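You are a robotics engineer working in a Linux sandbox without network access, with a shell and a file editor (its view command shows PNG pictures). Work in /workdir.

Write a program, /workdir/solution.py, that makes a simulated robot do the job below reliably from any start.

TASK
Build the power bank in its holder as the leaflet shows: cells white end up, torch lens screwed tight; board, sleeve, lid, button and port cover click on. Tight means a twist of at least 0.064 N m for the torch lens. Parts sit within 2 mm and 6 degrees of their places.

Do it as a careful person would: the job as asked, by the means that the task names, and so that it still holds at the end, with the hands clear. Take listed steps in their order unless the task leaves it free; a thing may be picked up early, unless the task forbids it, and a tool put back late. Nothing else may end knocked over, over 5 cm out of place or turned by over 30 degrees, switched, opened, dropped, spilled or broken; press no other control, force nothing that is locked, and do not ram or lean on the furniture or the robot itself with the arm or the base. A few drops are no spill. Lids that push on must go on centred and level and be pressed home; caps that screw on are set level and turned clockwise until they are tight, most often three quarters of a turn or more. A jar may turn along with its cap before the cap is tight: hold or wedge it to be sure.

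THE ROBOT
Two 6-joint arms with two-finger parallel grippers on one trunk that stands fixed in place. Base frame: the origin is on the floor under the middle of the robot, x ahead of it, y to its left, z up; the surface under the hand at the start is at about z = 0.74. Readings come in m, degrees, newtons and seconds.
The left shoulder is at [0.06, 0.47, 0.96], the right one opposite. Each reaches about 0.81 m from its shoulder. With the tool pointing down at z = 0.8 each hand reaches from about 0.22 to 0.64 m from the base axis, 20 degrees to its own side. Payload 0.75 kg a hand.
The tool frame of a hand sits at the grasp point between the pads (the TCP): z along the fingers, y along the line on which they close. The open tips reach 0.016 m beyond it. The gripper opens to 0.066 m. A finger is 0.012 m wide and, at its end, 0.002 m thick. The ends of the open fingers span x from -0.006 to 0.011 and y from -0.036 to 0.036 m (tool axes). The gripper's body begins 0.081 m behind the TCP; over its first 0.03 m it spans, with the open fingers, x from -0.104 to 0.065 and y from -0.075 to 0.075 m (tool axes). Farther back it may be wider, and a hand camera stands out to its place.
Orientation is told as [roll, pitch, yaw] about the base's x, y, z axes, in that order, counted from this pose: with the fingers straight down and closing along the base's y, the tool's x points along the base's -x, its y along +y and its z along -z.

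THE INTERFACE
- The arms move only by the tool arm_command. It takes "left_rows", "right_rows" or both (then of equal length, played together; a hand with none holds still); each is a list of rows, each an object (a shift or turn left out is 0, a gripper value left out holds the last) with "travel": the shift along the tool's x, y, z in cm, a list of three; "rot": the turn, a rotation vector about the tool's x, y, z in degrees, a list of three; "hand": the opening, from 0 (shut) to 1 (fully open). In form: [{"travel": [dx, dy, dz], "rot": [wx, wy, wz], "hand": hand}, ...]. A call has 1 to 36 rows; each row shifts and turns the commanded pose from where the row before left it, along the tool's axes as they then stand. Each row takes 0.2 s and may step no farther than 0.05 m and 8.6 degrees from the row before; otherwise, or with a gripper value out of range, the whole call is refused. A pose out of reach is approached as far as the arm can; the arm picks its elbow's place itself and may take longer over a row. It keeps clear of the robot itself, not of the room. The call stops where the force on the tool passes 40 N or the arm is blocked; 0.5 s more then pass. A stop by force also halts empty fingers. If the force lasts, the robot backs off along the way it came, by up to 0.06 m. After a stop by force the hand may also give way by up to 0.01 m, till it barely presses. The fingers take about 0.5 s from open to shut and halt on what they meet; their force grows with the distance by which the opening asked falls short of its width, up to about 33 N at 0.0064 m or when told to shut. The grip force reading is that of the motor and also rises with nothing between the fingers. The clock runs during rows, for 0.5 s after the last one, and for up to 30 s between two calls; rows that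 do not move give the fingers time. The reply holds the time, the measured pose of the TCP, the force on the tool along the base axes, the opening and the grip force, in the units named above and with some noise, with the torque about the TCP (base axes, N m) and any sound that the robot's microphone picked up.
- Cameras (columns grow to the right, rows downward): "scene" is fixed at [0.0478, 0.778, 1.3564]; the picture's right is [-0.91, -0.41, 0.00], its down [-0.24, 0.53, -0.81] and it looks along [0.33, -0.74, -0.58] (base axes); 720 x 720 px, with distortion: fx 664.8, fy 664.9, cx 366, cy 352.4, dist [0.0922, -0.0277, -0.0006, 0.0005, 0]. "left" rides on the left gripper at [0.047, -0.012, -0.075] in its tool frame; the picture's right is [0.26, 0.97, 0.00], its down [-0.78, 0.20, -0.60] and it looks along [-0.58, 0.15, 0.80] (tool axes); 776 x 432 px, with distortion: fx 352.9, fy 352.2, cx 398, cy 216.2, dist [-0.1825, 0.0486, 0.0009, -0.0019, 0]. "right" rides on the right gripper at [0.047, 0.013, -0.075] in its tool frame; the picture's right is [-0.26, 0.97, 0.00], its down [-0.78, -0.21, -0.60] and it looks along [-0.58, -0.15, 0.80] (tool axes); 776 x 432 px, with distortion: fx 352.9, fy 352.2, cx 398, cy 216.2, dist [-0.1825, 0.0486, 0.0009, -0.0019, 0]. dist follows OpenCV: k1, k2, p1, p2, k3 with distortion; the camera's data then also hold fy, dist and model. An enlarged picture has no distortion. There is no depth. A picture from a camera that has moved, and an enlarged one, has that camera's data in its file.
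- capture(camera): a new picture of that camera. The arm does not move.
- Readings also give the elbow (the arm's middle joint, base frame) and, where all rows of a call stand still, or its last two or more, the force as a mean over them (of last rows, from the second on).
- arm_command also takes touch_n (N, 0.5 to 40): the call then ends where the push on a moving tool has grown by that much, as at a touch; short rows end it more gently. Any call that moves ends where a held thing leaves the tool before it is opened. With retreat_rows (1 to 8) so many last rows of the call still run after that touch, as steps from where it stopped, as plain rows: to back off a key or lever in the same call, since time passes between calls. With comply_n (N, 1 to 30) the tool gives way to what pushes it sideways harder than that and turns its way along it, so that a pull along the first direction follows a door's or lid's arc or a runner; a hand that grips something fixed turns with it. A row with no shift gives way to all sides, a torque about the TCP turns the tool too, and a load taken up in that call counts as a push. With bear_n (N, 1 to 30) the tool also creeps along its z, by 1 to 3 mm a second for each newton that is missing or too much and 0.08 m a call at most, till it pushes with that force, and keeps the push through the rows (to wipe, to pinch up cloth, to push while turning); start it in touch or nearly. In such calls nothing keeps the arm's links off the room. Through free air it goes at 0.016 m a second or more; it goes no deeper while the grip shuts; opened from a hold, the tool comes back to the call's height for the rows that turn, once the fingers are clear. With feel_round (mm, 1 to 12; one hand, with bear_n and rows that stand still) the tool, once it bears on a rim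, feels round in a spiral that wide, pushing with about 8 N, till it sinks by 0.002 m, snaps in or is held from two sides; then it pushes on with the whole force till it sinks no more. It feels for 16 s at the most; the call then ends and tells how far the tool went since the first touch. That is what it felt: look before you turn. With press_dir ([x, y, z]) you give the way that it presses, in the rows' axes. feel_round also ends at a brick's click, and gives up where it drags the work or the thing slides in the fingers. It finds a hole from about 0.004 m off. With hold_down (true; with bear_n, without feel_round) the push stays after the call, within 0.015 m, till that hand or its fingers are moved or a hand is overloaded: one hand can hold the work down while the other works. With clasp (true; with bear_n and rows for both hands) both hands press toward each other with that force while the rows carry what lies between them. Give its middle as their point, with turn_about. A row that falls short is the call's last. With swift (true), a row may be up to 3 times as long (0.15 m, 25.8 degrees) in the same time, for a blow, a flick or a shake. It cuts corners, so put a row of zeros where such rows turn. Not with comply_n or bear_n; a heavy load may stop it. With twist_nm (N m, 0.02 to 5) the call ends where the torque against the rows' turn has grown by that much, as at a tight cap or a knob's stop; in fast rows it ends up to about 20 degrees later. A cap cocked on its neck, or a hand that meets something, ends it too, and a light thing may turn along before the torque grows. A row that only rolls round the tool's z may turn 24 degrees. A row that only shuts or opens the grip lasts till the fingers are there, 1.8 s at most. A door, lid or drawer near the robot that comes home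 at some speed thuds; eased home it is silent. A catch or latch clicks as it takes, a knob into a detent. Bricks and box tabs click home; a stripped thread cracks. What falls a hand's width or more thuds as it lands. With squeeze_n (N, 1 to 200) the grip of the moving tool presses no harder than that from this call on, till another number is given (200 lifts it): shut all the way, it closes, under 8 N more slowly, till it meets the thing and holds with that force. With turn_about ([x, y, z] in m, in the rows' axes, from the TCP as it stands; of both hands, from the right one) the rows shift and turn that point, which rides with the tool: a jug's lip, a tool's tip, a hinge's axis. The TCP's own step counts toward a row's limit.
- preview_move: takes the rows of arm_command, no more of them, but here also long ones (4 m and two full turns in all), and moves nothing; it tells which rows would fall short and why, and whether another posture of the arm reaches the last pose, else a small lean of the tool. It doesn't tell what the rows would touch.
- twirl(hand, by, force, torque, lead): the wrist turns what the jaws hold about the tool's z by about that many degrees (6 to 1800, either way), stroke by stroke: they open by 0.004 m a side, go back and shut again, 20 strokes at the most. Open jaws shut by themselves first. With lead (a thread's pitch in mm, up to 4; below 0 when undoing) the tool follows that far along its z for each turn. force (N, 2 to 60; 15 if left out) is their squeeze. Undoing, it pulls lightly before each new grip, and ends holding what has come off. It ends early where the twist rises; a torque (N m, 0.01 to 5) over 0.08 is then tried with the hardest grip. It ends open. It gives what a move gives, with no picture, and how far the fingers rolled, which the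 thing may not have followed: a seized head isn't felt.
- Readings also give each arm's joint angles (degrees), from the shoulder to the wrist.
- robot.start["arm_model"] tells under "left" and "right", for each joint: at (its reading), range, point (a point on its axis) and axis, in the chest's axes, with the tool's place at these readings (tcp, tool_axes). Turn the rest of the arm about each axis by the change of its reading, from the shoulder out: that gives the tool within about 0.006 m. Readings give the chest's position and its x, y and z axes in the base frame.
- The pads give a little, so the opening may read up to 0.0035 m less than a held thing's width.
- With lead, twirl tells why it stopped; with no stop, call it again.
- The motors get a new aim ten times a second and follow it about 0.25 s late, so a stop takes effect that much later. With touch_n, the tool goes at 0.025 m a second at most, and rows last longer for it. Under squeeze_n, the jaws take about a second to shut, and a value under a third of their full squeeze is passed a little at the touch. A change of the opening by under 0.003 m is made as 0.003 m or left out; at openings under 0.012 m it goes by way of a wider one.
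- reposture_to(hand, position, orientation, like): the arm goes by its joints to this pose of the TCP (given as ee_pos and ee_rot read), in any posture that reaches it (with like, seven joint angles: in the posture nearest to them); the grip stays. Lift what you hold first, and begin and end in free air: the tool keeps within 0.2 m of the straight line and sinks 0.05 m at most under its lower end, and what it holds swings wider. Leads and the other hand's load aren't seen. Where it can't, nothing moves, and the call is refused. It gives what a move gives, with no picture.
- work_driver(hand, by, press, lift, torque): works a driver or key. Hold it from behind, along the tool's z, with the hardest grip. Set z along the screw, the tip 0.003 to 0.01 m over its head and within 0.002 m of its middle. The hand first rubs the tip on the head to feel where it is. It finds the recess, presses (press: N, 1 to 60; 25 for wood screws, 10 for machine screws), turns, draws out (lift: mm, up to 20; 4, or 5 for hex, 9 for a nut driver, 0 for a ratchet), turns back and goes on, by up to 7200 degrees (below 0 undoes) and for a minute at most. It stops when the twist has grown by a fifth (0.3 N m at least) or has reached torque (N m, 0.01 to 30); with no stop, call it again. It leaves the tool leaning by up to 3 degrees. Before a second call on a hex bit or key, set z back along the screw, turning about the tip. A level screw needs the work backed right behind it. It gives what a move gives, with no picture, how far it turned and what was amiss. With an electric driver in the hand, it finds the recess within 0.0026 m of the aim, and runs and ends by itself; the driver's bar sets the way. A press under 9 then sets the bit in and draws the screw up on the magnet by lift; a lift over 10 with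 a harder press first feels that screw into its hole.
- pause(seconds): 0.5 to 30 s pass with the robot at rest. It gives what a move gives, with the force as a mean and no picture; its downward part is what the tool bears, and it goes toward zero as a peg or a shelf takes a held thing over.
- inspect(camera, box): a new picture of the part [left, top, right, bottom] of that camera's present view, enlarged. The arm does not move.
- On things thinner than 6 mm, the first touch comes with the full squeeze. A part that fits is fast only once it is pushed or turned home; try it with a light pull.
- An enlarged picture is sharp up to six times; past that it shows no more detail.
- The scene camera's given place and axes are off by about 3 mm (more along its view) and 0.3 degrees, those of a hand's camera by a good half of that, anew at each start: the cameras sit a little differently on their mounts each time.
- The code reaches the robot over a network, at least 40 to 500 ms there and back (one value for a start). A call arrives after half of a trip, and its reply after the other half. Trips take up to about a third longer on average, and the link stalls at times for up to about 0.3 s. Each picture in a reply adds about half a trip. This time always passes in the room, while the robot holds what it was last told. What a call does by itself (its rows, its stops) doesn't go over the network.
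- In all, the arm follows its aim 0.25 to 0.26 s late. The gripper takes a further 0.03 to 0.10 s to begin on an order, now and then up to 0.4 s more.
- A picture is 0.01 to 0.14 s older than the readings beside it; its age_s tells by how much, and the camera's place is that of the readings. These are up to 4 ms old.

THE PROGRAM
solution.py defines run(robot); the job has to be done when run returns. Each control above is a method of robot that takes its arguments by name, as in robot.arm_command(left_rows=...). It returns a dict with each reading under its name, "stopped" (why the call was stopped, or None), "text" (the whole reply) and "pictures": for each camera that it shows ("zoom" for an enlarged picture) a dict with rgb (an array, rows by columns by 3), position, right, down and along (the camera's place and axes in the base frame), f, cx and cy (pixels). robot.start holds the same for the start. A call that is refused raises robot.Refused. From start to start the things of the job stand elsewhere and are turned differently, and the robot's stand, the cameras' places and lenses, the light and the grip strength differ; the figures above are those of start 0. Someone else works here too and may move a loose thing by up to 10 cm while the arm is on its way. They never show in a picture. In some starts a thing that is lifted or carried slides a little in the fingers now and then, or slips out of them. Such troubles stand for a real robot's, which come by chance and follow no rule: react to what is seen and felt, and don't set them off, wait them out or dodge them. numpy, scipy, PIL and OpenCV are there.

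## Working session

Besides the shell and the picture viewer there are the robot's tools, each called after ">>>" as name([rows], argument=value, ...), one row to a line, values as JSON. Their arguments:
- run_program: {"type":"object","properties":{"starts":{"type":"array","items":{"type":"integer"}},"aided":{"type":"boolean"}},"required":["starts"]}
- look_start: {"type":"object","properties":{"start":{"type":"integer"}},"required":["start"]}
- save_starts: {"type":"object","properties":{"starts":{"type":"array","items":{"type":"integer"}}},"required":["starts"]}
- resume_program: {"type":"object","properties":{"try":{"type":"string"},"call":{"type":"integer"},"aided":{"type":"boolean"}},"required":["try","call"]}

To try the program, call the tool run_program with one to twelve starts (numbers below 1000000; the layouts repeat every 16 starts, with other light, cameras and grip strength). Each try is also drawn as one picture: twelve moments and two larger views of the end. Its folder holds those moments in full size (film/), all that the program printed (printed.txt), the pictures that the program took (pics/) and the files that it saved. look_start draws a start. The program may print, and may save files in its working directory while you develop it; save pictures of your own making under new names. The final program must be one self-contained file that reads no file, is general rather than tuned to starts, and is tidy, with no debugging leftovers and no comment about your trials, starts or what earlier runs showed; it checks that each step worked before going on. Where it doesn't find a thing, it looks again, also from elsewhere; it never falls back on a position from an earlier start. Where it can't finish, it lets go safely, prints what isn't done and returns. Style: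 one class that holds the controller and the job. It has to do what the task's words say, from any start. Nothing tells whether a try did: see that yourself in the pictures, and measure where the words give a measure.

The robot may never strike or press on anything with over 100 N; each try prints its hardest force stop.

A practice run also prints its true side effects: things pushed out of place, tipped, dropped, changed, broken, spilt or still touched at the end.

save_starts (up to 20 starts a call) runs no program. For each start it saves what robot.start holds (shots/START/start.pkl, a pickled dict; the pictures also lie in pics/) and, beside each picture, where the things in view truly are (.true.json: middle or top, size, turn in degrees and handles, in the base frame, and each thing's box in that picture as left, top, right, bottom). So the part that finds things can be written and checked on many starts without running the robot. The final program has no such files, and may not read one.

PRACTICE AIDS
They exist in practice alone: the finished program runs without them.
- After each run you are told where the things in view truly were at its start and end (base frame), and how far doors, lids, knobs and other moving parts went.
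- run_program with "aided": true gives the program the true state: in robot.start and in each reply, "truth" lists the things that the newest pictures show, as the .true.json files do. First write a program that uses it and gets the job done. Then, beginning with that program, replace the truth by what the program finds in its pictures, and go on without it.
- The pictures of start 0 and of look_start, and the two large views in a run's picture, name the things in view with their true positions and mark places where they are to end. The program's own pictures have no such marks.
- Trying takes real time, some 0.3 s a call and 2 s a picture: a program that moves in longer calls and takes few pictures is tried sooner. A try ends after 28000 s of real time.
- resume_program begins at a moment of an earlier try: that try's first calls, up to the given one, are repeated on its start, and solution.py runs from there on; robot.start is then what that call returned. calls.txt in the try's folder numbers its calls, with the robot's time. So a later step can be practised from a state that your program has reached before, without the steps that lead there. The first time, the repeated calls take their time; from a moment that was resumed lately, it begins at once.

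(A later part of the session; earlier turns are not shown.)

View /workdir/dev/v/a.png

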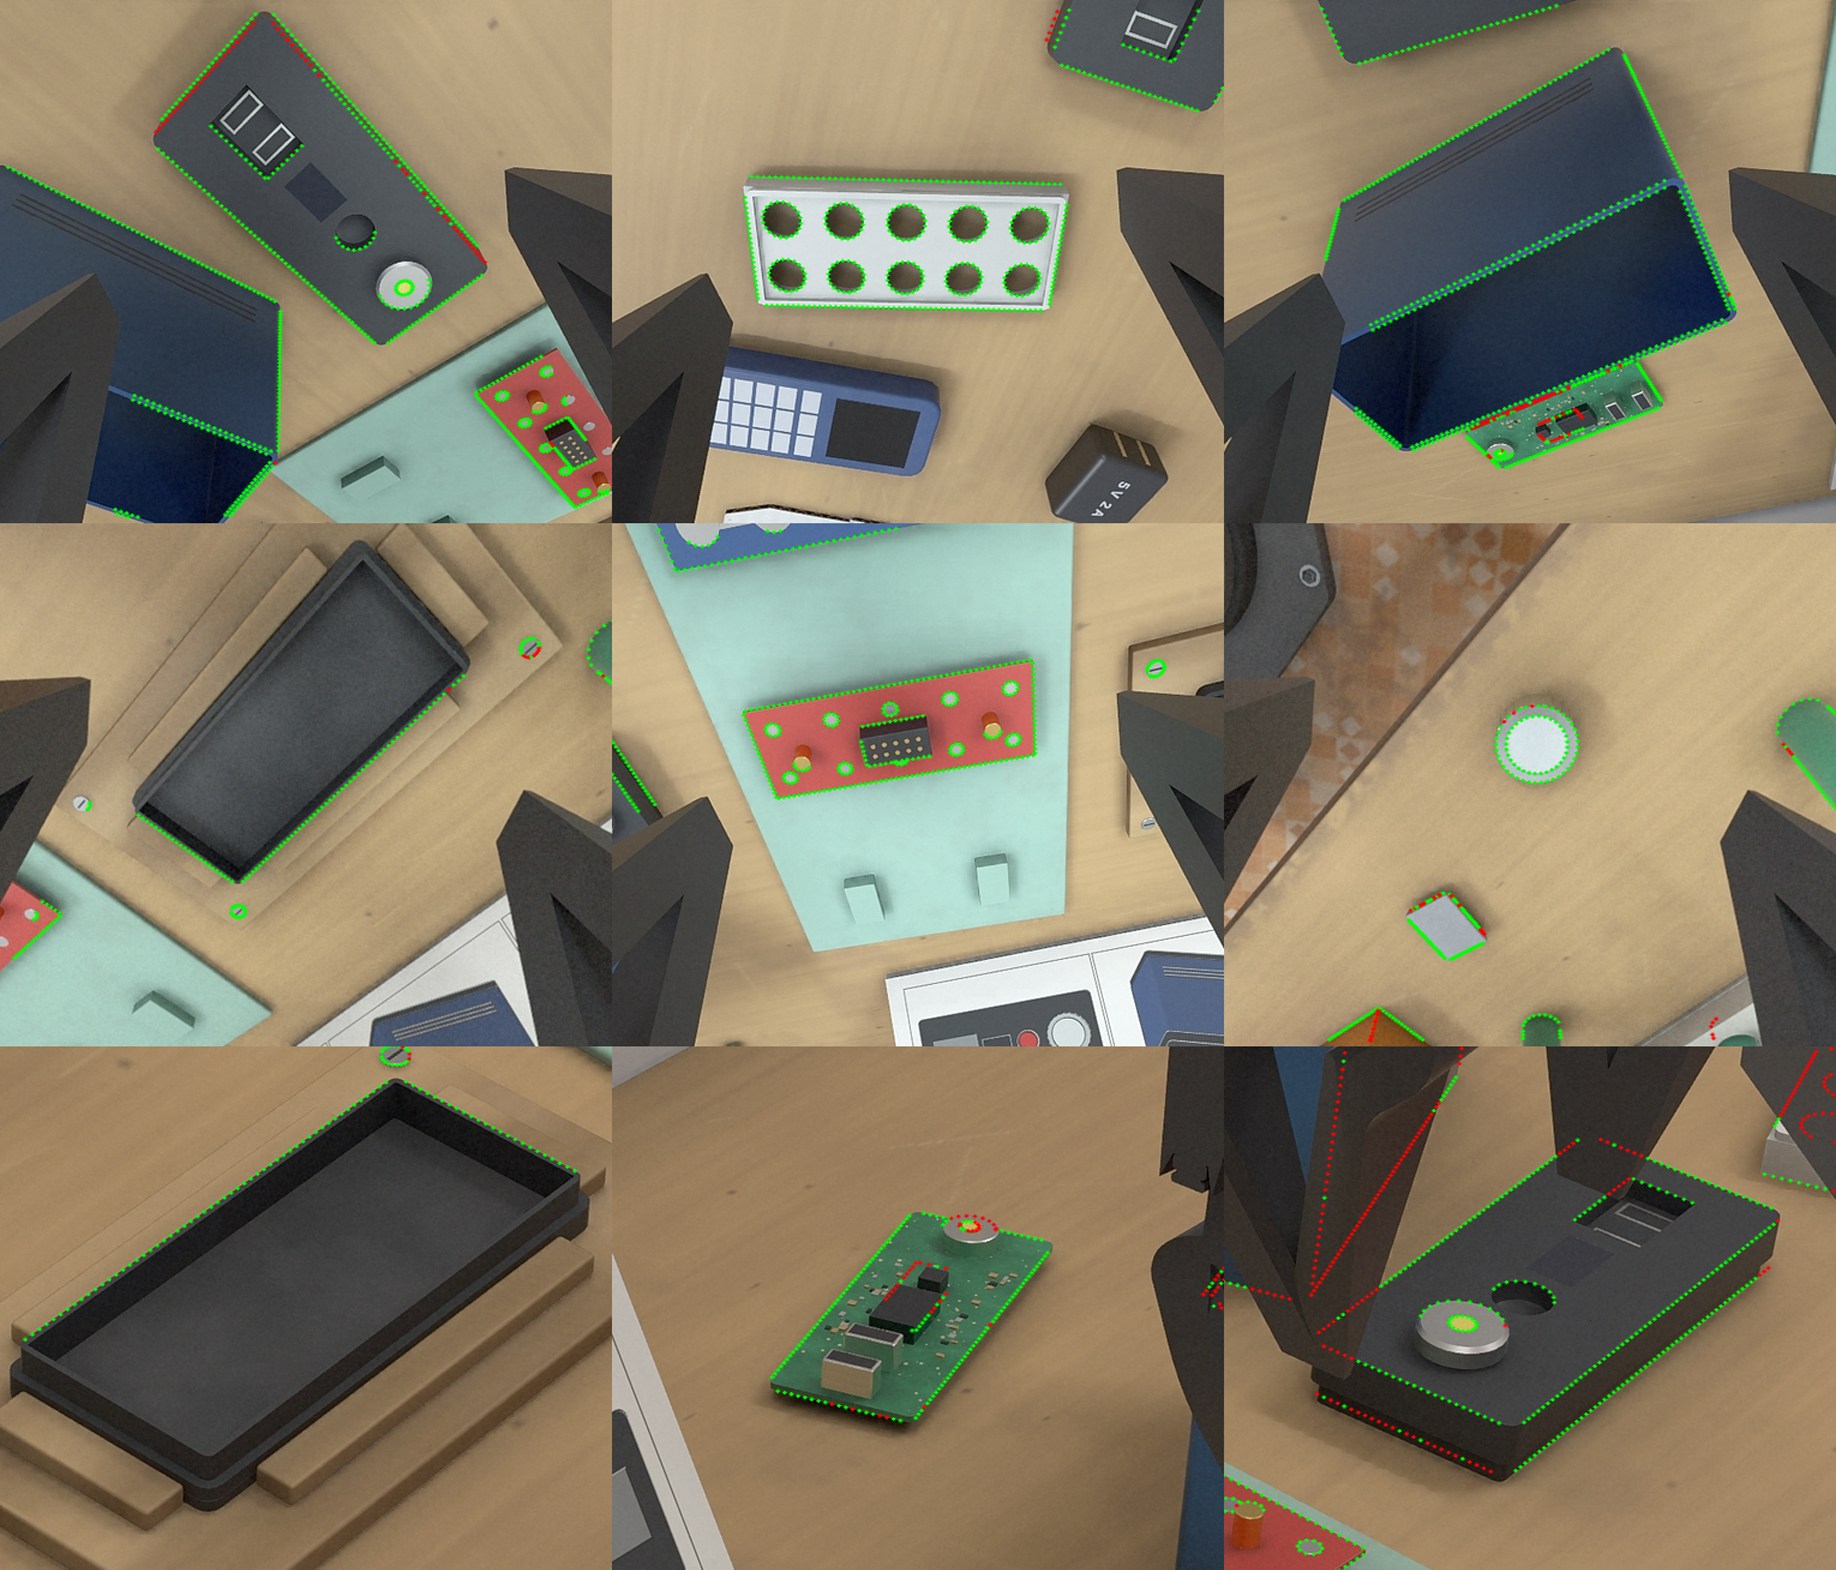

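```bash
cd /workdir; ls; ls dev src runs; wc -l src/* dev/*.py; cat src/a_geom.py
```

```text
dev
pics
runs
shots
solution.py
src
start0
dev:
ba.py
bot.py
e2.py
e3.py
kin.py
lib.py
mont.py
ortho.py
rect.py
shapes_dev.py
t1.py
t2.py
t3.py
t4.py
v

runs:
002_start0
003_start1
004_start1
005_start1
006_start1
006_start12
006_start13
006_start9
007_start1

src:
a_geom.py
b_shapes.py
c_vision.py
  163 src/a_geom.py
   82 src/b_shapes.py
  263 src/c_vision.py
   52 dev/ba.py
   42 dev/bot.py
   17 dev/e2.py
   31 dev/e3.py
   69 dev/kin.py
   27 dev/lib.py
   15 dev/mont.py
   18 dev/ortho.py
   23 dev/rect.py
   37 dev/shapes_dev.py
   13 dev/t1.py
   23 dev/t2.py
   25 dev/t3.py
    4 dev/t4.py
  904 total
"""Builds the power bank in its holder, steering both arms by what their cameras see."""
from types import SimpleNamespace as Record

import cv2
import numpy as np

MM = 0.001
DEG = np.pi / 180
HANDS = ("left", "right")
DOWN = np.diag([-1.0, 1.0, -1.0])
UP = np.array([0.0, 0.0, 1.0])


# ---------------------------------------------------------------- poses

def rotation(vector):
    return cv2.Rodrigues(np.asarray(vector, float))[0]


def rotation_vector(R):
    half = 0.5 * np.array([R[2, 1] - R[1, 2], R[0, 2] - R[2, 0], R[1, 0] - R[0, 1]])
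    sine, cosine = np.linalg.norm(half), (np.trace(R) - 1) / 2
    if sine < 1e-6:
        return half if cosine > 0 else cv2.Rodrigues(np.ascontiguousarray(R))[0].ravel()
    return half * np.arctan2(sine, cosine) / sine


def rot_x(a):
    c, s = np.cos(a), np.sin(a)
    return np.array([[1, 0, 0], [0, c, -s], [0, s, c]])


def rot_y(a):
    c, s = np.cos(a), np.sin(a)
    return np.array([[c, 0, s], [0, 1, 0], [-s, 0, c]])


def rot_z(a):
    c, s = np.cos(a), np.sin(a)
    return np.array([[c, -s, 0], [s, c, 0], [0, 0, 1]])


def pose(R=None, p=(0, 0, 0)):
    T = np.eye(4)
    if R is not None:
        T[:3, :3] = R
    T[:3, 3] = p
    return T


def flat_pose(x, y, z, yaw=0.0):
    return pose(rot_z(yaw), (x, y, z))


def inverse(T):
    return pose(T[:3, :3].T, -T[:3, :3].T @ T[:3, 3])


def apply(T, points):
    return np.asarray(points) @ T[:3, :3].T + T[:3, 3]


def shifted(T, by):
    return pose(T[:3, :3], T[:3, 3] + by)


def nudged(T, twist):
    """T shifted by twist[:3] and turned about its own origin by twist[3:], both in the outer axes."""
    return pose(rotation(twist[3:]) @ T[:3, :3], T[:3, 3] + twist[:3])


def difference(A, B):
    """The twist that nudges B to A."""
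    return np.r_[A[:3, 3] - B[:3, 3], rotation_vector(A[:3, :3] @ B[:3, :3].T)]


def yaw_of(T):
    return np.arctan2(T[1, 0], T[0, 0])


def tilt_of(T):
    return np.arccos(np.clip(T[2, 2], -1, 1))


def wrap(angle, period=2 * np.pi):
    return (angle + period / 2) % period - period / 2


def unit(v):
    v = np.asarray(v, float)
    return v / np.maximum(np.linalg.norm(v, axis=-1, keepdims=True), 1e-12)


def skew(v):
    return np.array([[0, -v[2], v[1]], [v[2], 0, -v[0]], [-v[1], v[0], 0]])


def orthonormal(R):
    u, _, vt = np.linalg.svd(R)
    return u @ vt


def between(A, B, step, turn):
    """Poses on the straight way from A to B, A left out."""
    d = difference(B, A)
    n = int(max(1, np.ceil(np.linalg.norm(d[:3]) / step), np.ceil(np.linalg.norm(d[3:]) / turn)))
    return [nudged(A, d * k / n) for k in range(1, n + 1)]


# ---------------------------------------------------------------- kinematics

UPPER_ARM = np.array([0.05955, 0.0, 0.30])
FOREARM = 0.30
WRIST = 0.19974
JOINT_LOW = np.array([-175, -104, 2, -175, -105, -175]) * DEG
JOINT_HIGH = np.array([175, 70, 178, 175, 126, 175]) * DEG


def forward(shoulder, q):
    """The tool's pose, and the axis of each joint with a point on it."""
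    R1 = rot_z(q[0])
    R2 = R1 @ rot_y(q[1])
    R3 = R2 @ rot_y(q[2])
    R4 = R3 @ rot_z(q[3])
    R5 = R4 @ rot_y(q[4])
    elbow = shoulder + R2 @ UPPER_ARM
    wrist = elbow + FOREARM * R3[:, 2]
    axes = np.array([UP, R1[:, 1], R1[:, 1], R3[:, 2], R4[:, 1], R5[:, 2]])
    points = np.array([shoulder, shoulder, elbow, wrist, wrist, wrist])
    return pose(R5 @ rot_z(q[5]), wrist + WRIST * R5[:, 2]), axes, points


def jacobian(shoulder, q, at=None):
    """How a point that rides with the tool (the TCP if none is given) shifts and turns with each joint."""
    T, axes, points = forward(shoulder, q)
    return np.vstack([np.cross(axes, (T[:3, 3] if at is None else at) - points).T, axes.T])


def stretch(shoulder, T):
    """The distance from the shoulder to the wrist."""
    return np.linalg.norm(T[:3, 3] - WRIST * T[:3, 2] - shoulder)


def joints_for(shoulder, T):
    """The elbow-up joint angles for a tool pose; for one out of reach, those of the stretched arm."""
    w = T[:3, 3] - WRIST * T[:3, 2] - shoulder
    upper, offset = np.linalg.norm(UPPER_ARM), np.arctan2(UPPER_ARM[0], UPPER_ARM[2])
    bend = np.arccos(np.clip((w @ w - upper ** 2 - FOREARM ** 2) / (2 * upper * FOREARM), -1, 1))
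    lean = np.arctan2(np.hypot(w[0], w[1]), w[2]) - np.arctan2(FOREARM * np.sin(bend), upper + FOREARM * np.cos(bend))
    waist = np.arctan2(w[1], w[0])
    R = (rot_z(waist) @ rot_y(lean + bend)).T @ T[:3, :3]
    return np.array([waist, lean - offset, bend + offset, np.arctan2(R[1, 2], R[0, 2]),
                     np.arccos(np.clip(R[2, 2], -1, 1)), np.arctan2(R[2, 1], -R[2, 0])])


def read_pose(reply, hand):
    roll, pitch, yaw = np.array(reply[hand + "_ee_rot"]) * DEG
    return pose(rot_z(yaw) @ rot_y(pitch) @ rot_x(roll) @ DOWN, reply[hand + "_ee_pos"])


def camera_pose(picture):
    return pose(orthonormal(np.array([picture["right"], picture["down"], picture["along"]], float).T), picture["position"])
```

```bash
cd /workdir; cat src/b_shapes.py src/c_vision.py
```

```text
# ---------------------------------------------------------------- shapes
# A shape is a list of pieces, in mm, with its origin under its middle and x along its length.
# An edge carries a tint: weights of log R, G, B that give more on its inner side than on its outer.

BRIGHT, DARK = (0.33, 0.34, 0.33), (-0.33, -0.34, -0.33)
RED, UNRED = (1, -1, 0), (-1, 1, 0)
BLUE, UNBLUE = (-1, 0, 1), (1, 0, -1)
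GREEN, YELLOW, PALE = (-1, 1, 0), (0.5, 0.5, -1), (0, 0, 1)


def oblong(length, width, corner=0.0, at=(0, 0), step=2.0):
    """Points and outward normals along the straight sides of a rectangle."""
    points, normals = [], []
    for normal, offset, span in (((1, 0), length, width), ((-1, 0), length, width),
                                 ((0, 1), width, length), ((0, -1), width, length)):
        half = span / 2 - corner - 0.8
        along = np.linspace(-half, half, max(2, int(round(span / step - 0.1))))
        points.append(np.array(normal) * offset / 2 + np.outer(along, normal[::-1]) + at)
        normals.append(np.tile(normal, (len(along), 1)))
    return np.vstack(points), np.vstack(normals).astype(float)


def circles(diameter, places=((0, 0),), count=20, gap=0.0):
    """Points and outward normals round circles, leaving out what lies within gap of their x axis."""
    angle = (np.arange(count) + 0.5) * 2 * np.pi / count
    normals = np.c_[np.cos(angle), np.sin(angle)]
    normals = normals[np.abs(normals[:, 1]) >= gap]
    return np.vstack([normals * diameter / 2 + p for p in places]), np.tile(normals, (len(places), 1))


def raised(xy, z):
    return np.c_[xy, np.full(len(xy), float(z))]


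def top_edge(loop, z, outline, crease=None):
    """The edge of a top face: outline where the side face is hidden, crease where it shows."""
    side = raised(loop[1], 0)
    return Record(kind="edge", point=raised(loop[0], z) * MM, out=side, face=np.tile(UP, (len(side), 1)),
                  other=side, tints=(outline, crease))


def marking(loop, z, tint):
    return top_edge(loop, z, tint, tint)


def foot_edge(loop, z, tint):
    side = raised(loop[1], 0)
    down = np.tile(-UP, (len(side), 1))
    return Record(kind="edge", point=raised(loop[0], z) * MM, out=down, face=side, other=down, tints=(tint, None))


def flanks(diameter, low, high, tint, places=((0, 0),), step=2.0):
    """The outline of upright cylinders, which depends on the view."""
    heights = np.linspace(low, high, max(2, int(round((high - low) / step - 0.1))))
    return Record(kind="flank", axis=np.array([(x, y, z) for x, y in places for z in heights]) * MM,
                  radius=diameter / 2 * MM, tints=(tint, None))


def corners(length, width, corner=0.0):
    return [(sx * (length / 2 - corner), sy * (width / 2 - corner)) for sx, sy in ((1, 1), (-1, 1), (-1, -1), (1, -1))]


def prism(normals, offsets, low, high, at):
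    normals = np.vstack([raised(normals, 0), UP, -UP])
    return Record(kind="solid", normals=normals, offsets=(np.r_[offsets, high, -low] + normals[:, :2] @ at) * MM)


def block(length, width, low, high, corner=0.0, at=(0, 0)):
    angle = np.arange(8) * np.pi / 4
    normals = np.c_[np.cos(angle), np.sin(angle)]
    return prism(normals, np.abs(normals) @ (length / 2 - corner, width / 2 - corner) + corner, low, high, at)


def drum(diameter, low, high, at=(0, 0)):
    angle = np.arange(16) * np.pi / 8
    return prism(np.c_[np.cos(angle), np.sin(angle)], np.full(16, 0.49 * diameter), low, high, at)


def hole_places(pitch=21.0):
    return [(i * pitch, j * pitch) for j in (0.5, -0.5) for i in range(-2, 3)]


# ---------------------------------------------------------------- fitting shapes to pictures

def make_view(picture, where, spread=None, screens=()):
    """A picture with its camera's pose, that pose's covariance, and the solids (camera axes) that block its sight."""
    rgb = picture["rgb"].astype(np.float32)
    return Record(rgb=rgb, f=np.array([picture["f"], picture.get("fy", picture["f"])]),
                  centre=np.array([picture["cx"], picture["cy"]]), dist=np.array(picture.get("dist", np.zeros(5)), float),
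                  size=np.array(rgb.shape[1::-1]), pose=where, spread=spread, screens=list(screens), slopes={})


def to_pixels(view, local):
    """Pixels of points in the camera's axes; those outside the lens's field land far outside the picture."""
    xy = local[..., :2] / np.maximum(local[..., 2:], 1e-4)
    x, y = xy[..., 0], xy[..., 1]
    k1, k2, p1, p2, k3 = view.dist
    r = np.minimum(x * x + y * y, 3.0)
    gain = 1 + r * (k1 + r * (k2 + r * k3))
    bent = np.stack([x * gain + 2 * p1 * x * y + p2 * (r + 2 * x * x), y * gain + p1 * (r + 2 * y * y) + 2 * p2 * x * y], -1)
    return np.clip(bent * view.f + view.centre, -9999, 9999)


def to_rays(view, pixels):
    """The directions of pixels in the camera's axes."""
    rays = np.concatenate([(pixels - view.centre) / view.f, np.ones(pixels.shape[:-1] + (1,))], -1)
    for _ in range(12):
        rays[..., :2] += (pixels - to_pixels(view, rays)) / view.f
    return unit(rays)


def project(view, points):
    return to_pixels(view, apply(inverse(view.pose), points))


def in_picture(view, pixels, border=2):
    return ((pixels >= border) & (pixels <= view.size - 1 - border)).all(-1)


def sample(image, pixels):
    flat = pixels.reshape(-1, 2).astype(np.float32)
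    columns = 512
    grid = np.zeros((-(-len(flat) // columns) * columns or columns, 2), np.float32)
    grid[:len(flat)] = flat
    out = cv2.remap(image, grid.reshape(-1, columns, 2), None, cv2.INTER_LINEAR, borderMode=cv2.BORDER_REPLICATE)
    return out.reshape(len(grid), -1)[:len(flat)].reshape(pixels.shape[:-1] + image.shape[2:])


def placed_solids(body, grow=0.0):
    R, p = body.pose[:3, :3], body.pose[:3, 3]
    return [(s.normals @ R.T, s.offsets + grow + s.normals @ R.T @ p) for s in body.shape if s.kind == "solid"]


def blocked(points, eye, solids):
    """Whether the line from each point to the eye passes through one of the convex solids."""
    hidden = np.zeros(len(points), bool)
    for normals, offsets in solids:
        start, end = points @ normals.T - offsets, normals @ eye - offsets
        near = ~((start > 0) & (end > 0)).any(1) & ~hidden
        if near.any():
            start = start[near]
            with np.errstate(divide="ignore", invalid="ignore"):
                t = start / (start - end)
            hidden[near] = np.where(start > 0, t, 0).max(1) < np.where(end > 0, t, 1).min(1)
    return hidden


def out_of_sight(view, points, others=()):
    solids = [s for body in others for s in placed_solids(body)]
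    return blocked(points, view.pose[:3, 3], solids) | blocked(apply(inverse(view.pose), points), np.zeros(3), view.screens)


def outline(view, body, others=()):
    """The points of a body's edges that the view shows, with their pixels, outward directions and tints."""
    eye = apply(inverse(body.pose), view.pose[:3, 3])
    found = []
    for number, piece in enumerate(body.shape):
        if piece.kind == "edge":
            sight = unit(eye - piece.point)
            facing, other = (sight * piece.face).sum(1) > 0.08, (sight * piece.other).sum(1) > 0
            for crease, tint in enumerate(piece.tints):
                rows = np.flatnonzero(facing & (other == bool(crease)))
                if tint is not None and len(rows):
                    found.append((piece.point[rows], piece.out[rows], np.cross(piece.face[rows], piece.out[rows]), tint, number, rows))
        elif piece.kind == "flank":
            toward = raised((eye - piece.axis)[:, :2], 0)
            cosine = np.minimum(piece.radius / np.linalg.norm(toward, axis=1, keepdims=True), 1)
            for sign in (1, -1):
                out = unit(toward) * cosine + sign * np.cross(UP, unit(toward)) * np.sqrt(1 - cosine ** 2)
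                rows = np.flatnonzero(cosine[:, 0] < 0.8)
                if len(rows):
                    found.append(((piece.axis + piece.radius * out)[rows], out[rows], np.tile(UP, (len(rows), 1)), piece.tints[0], number, rows))
    if not found:
        return None
    local, out, along = (np.vstack([f[k] for f in found]) for k in range(3))
    tint = np.vstack([np.tile(f[3], (len(f[0]), 1)) for f in found]).astype(np.float32)
    piece = np.concatenate([np.full(len(f[0]), f[4]) for f in found])
    row = np.concatenate([f[5] for f in found])
    points = apply(body.pose, local)
    pixels = project(view, points)
    keep = in_picture(view, pixels, 4)
    keep[keep] = ~(out_of_sight(view, points[keep], [b for b in others if b is not body])
                   | blocked(points[keep], view.pose[:3, 3], placed_solids(body, -0.2 * MM)))
    if not keep.any():
        return None
    local, out, along, pixels = local[keep], out[keep], along[keep], pixels[keep]
    tangent = unit(project(view, apply(body.pose, local + 1e-5 * along)) - pixels)
    normal = np.c_[-tangent[:, 1], tangent[:, 0]]
    normal *= np.sign((normal * (project(view, apply(body.pose, local + 1e-5 * out)) - pixels)).sum(1))[:, None]
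    return Record(local=local, pixels=pixels, normal=normal, tint=tint[keep], piece=piece[keep], row=row[keep], out=out)


def find_edges(view, edges, reach):
    """How far along its normal each edge truly lies, in pixels, and how sure that is (0 to 1)."""
    steps = np.arange(-np.ceil(reach) - 2, np.ceil(reach) + 2.1, 0.5)
    tangent = np.c_[-edges.normal[:, 1], edges.normal[:, 0]]
    line = edges.pixels[:, None] + steps[:, None] * edges.normal[:, None]
    profile = sum(sample(view.rgb, line + k * tangent[:, None]) for k in (-1, 0, 1)) / 3
    level = (np.log(profile + 12) * edges.tint[:, None]).sum(-1)
    drop = level[:, :-4] - level[:, 4:]
    peak = (drop[:, 1:-1] >= drop[:, :-2]) & (drop[:, 1:-1] > drop[:, 2:])
    merit = np.where(peak, np.sqrt(np.clip(drop[:, 1:-1], 0, 0.6)), 0) * np.exp(-0.5 * (steps[3:-3] / (0.7 * reach)) ** 2)
    rows = np.arange(len(profile))
    best = merit.argmax(1) + 1
    change = profile[:, :-4] - profile[:, 4:]
    slope = (change * change[rows, best][:, None]).sum(-1)
    around = np.clip(best[:, None] + np.arange(-1, 2), 1, slope.shape[1] - 2)
    top = around[rows, slope[rows[:, None], around].argmax(1)]
    a, b, c = (slope[rows, top + k] for k in (-1, 0, 1))
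    offset = steps[top + 2] + 0.5 * np.clip(0.5 * (c - a) / np.maximum(2 * b - a - c, 1e-6), -1, 1)
    return offset, np.clip((drop[rows, best] - 0.03) / 0.07, 0, 1) * (merit.max(1) > 0)


def edge_motion(view, points, normal):
    """How each edge moves along its normal, in pixels, as its point shifts along the outer axes."""
    pixels = project(view, points)
    return np.stack([((project(view, points + 1e-6 * e) - pixels) * normal).sum(1) * 1e6 for e in np.eye(3)], 1)


def fit(views, bodies, others=(), reaches=(6, 4, 3, 2, 2)):
    """Moves the views and bodies that have a spread till the bodies' edges lie on those in the pictures.

    Gives each node's covariance and information from the pictures, and for each body
    the number of edge points in sight and the share of them that were found.
    """
    nodes = [n for n in list(views) + list(bodies) if n.spread is not None]
    slot = {id(n): 6 * k for k, n in enumerate(nodes)}
    priors = [(n.pose.copy(), np.linalg.inv(n.spread)) for n in nodes]
    size = 6 * len(nodes)
    for reach in reaches:
        matches = []
        for view in views:
            for body in bodies:
                edges = outline(view, body, list(bodies) + list(others))
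                if edges is not None:
                    offset, sure = find_edges(view, edges, reach)
                    edges.goal = (edges.pixels * edges.normal).sum(1) + offset
                    edges.groups = (edges.piece[:, None] == np.unique(edges.piece)).astype(float)
                    matches.append(Record(view=view, body=body, edges=edges, sure=sure, bloat=np.zeros(edges.groups.shape[1])))
        for scale in (0.6 * reach, 0.4 * reach, 0.3 * reach):
            H, g = np.zeros((size, size)), np.zeros(size)
            for m in matches:
                points = apply(m.body.pose, m.edges.local)
                miss = m.edges.goal - (project(m.view, points) * m.edges.normal).sum(1)
                motion = edge_motion(m.view, points, m.edges.normal)
                J = np.zeros((len(points), size))
                for node, sign in ((m.view, -1), (m.body, 1)):
                    if node.spread is not None:
                        k = slot[id(node)]
                        J[:, k:k + 6] = sign * np.c_[motion, np.cross(points - node.pose[:3, 3], motion)]
                B = m.edges.groups
                for _ in range(2):
                    m.left = miss - B @ m.bloat
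                    weight = m.sure / (1 + (m.left / scale) ** 2) ** 2 / 0.7 ** 2
                    firmness = weight @ B + 1 / 0.2 ** 2
                    m.bloat = (weight * miss) @ B / firmness
                JB = (J * weight[:, None]).T @ B
                H += (J * weight[:, None]).T @ J - (JB / firmness) @ JB.T
                g += J.T @ (weight * miss) - JB @ m.bloat
            seen = H.copy()
            for node, (prior, information) in zip(nodes, priors):
                k = slot[id(node)]
                H[k:k + 6, k:k + 6] += information
                g[k:k + 6] += information @ difference(prior, node.pose)
            step = np.linalg.solve(H, g) if size else g
            for node in nodes:
                node.pose = nudged(node.pose, step[slot[id(node)]:slot[id(node)] + 6])
    covariance = np.linalg.inv(H) if size else H
    result = Record(spread={i: covariance[k:k + 6, k:k + 6] for i, k in slot.items()},
                    seen={i: seen[k:k + 6, k:k + 6] for i, k in slot.items()}, count={}, share={}, matches=matches)
    for body in bodies:
        good = [(m.sure > 0.3) & (np.abs(m.left) < 1.0) for m in matches if m.body is body]
        result.count[id(body)] = sum(len(x) for x in good)
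        result.share[id(body)] = np.concatenate(good).mean() if good else 0.0
    return result


def slope_image(view, tint, blur):
    """The softly limited gradient of one tint, as two channels."""
    key = (tuple(tint), blur)
    if key not in view.slopes:
        level = cv2.GaussianBlur(np.log(view.rgb + 12) @ np.asarray(tint, np.float32), (0, 0), 0.8)
        slope = np.dstack([cv2.Sobel(level, cv2.CV_32F, 1, 0), cv2.Sobel(level, cv2.CV_32F, 0, 1)]) / 8
        slope /= np.sqrt((slope ** 2).sum(-1, keepdims=True) + 0.04 ** 2)
        view.slopes[key] = cv2.GaussianBlur(slope, (0, 0), blur)
    return view.slopes[key]


def best_shift(view, edge_sets, radius, blur=1.5):
    """The shift in pixels at which the edges lie best on the picture's, and how well they do."""
    r = int(radius)
    score, count = np.zeros((2 * r + 1, 2 * r + 1), np.float32), 0
    for edges in edge_sets:
        for tint in np.unique(edges.tint, axis=0):
            image = cv2.copyMakeBorder(slope_image(view, tint, blur), r, r, r, r, cv2.BORDER_CONSTANT, value=0)
            rows = (edges.tint == tint).all(1)
            for (u, v), normal in zip(np.round(edges.pixels[rows]).astype(int), edges.normal[rows].astype(np.float32)):
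                score -= image[v:v + 2 * r + 1, u:u + 2 * r + 1] @ normal
        count += len(edges.pixels)
    v, u = np.unravel_index(score.argmax(), score.shape)
    return np.array([u - r, v - r], float), score[v, u] / max(count, 1)


def aim_view(view, bodies, others, radius, turns):
    """Turns a roughly known view till the bodies lie about right in it."""
    start, best = view.pose, (-1, view.pose)
    for turn in turns:
        view.pose = start @ pose(rot_z(turn))
        edge_sets = [e for e in (outline(view, b, list(bodies) + list(others)) for b in bodies) if e is not None]
        if edge_sets:
            shift, score = best_shift(view, edge_sets, radius)
            if score > best[0]:
                middle = np.vstack([e.pixels for e in edge_sets]).mean(0)
                seen, meant = to_rays(view, np.array([middle + shift, middle]))
                best = (score, view.pose @ pose(rotation(np.cross(seen, meant))))
    view.pose = best[1]
    return best[0]


# ---------------------------------------------------------------- the gripper

TIP = 0.016


def finger_solids(opening, grow=1.5 * MM):
    """Each finger as two convex solids in the tool's axes."""
    solids = []
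    for sign in (1, -1):
        for planes in (
                [((0, 0, 1), (0, 0, TIP)), ((0, 0, -1), (0, 0, -0.081)),
                 ((0, -1, -0.07), (0, -1.2 * MM, TIP)), ((0, 1, 0.45), (0, 0.8 * MM, TIP)), ((0, 1, 0), (0, 0.026, 0)),
                 ((1, 0, 0.30), (0.008, 0, TIP)), ((-1, 0, 0.30), (-0.003, 0, TIP))],
                [((0, 0, 1), (0, 0, -0.038)), ((0, 0, -1), (0, 0, -0.081)), ((0, -1, 0), (0, 0.003, 0)),
                 ((0, 1, 0), (0, 0.026, 0)), ((1, 0, 0), (0.032, 0, 0)), ((1, 0, 0.9), (0.024, 0, -0.038)),
                 ((-1, 0, 0), (-0.030, 0, 0))]):
            normals = unit([n for n, _ in planes]) * (1, sign, 1)
            points = (np.array([p for _, p in planes]) + (0, opening / 2, 0)) * (1, sign, 1)
            solids.append((normals, (normals * points).sum(1) + grow))
    return solids


def finger_screens(opening, mount):
    return [(n @ mount[:3, :3], d - n @ mount[:3, 3]) for n, d in finger_solids(opening)]
```

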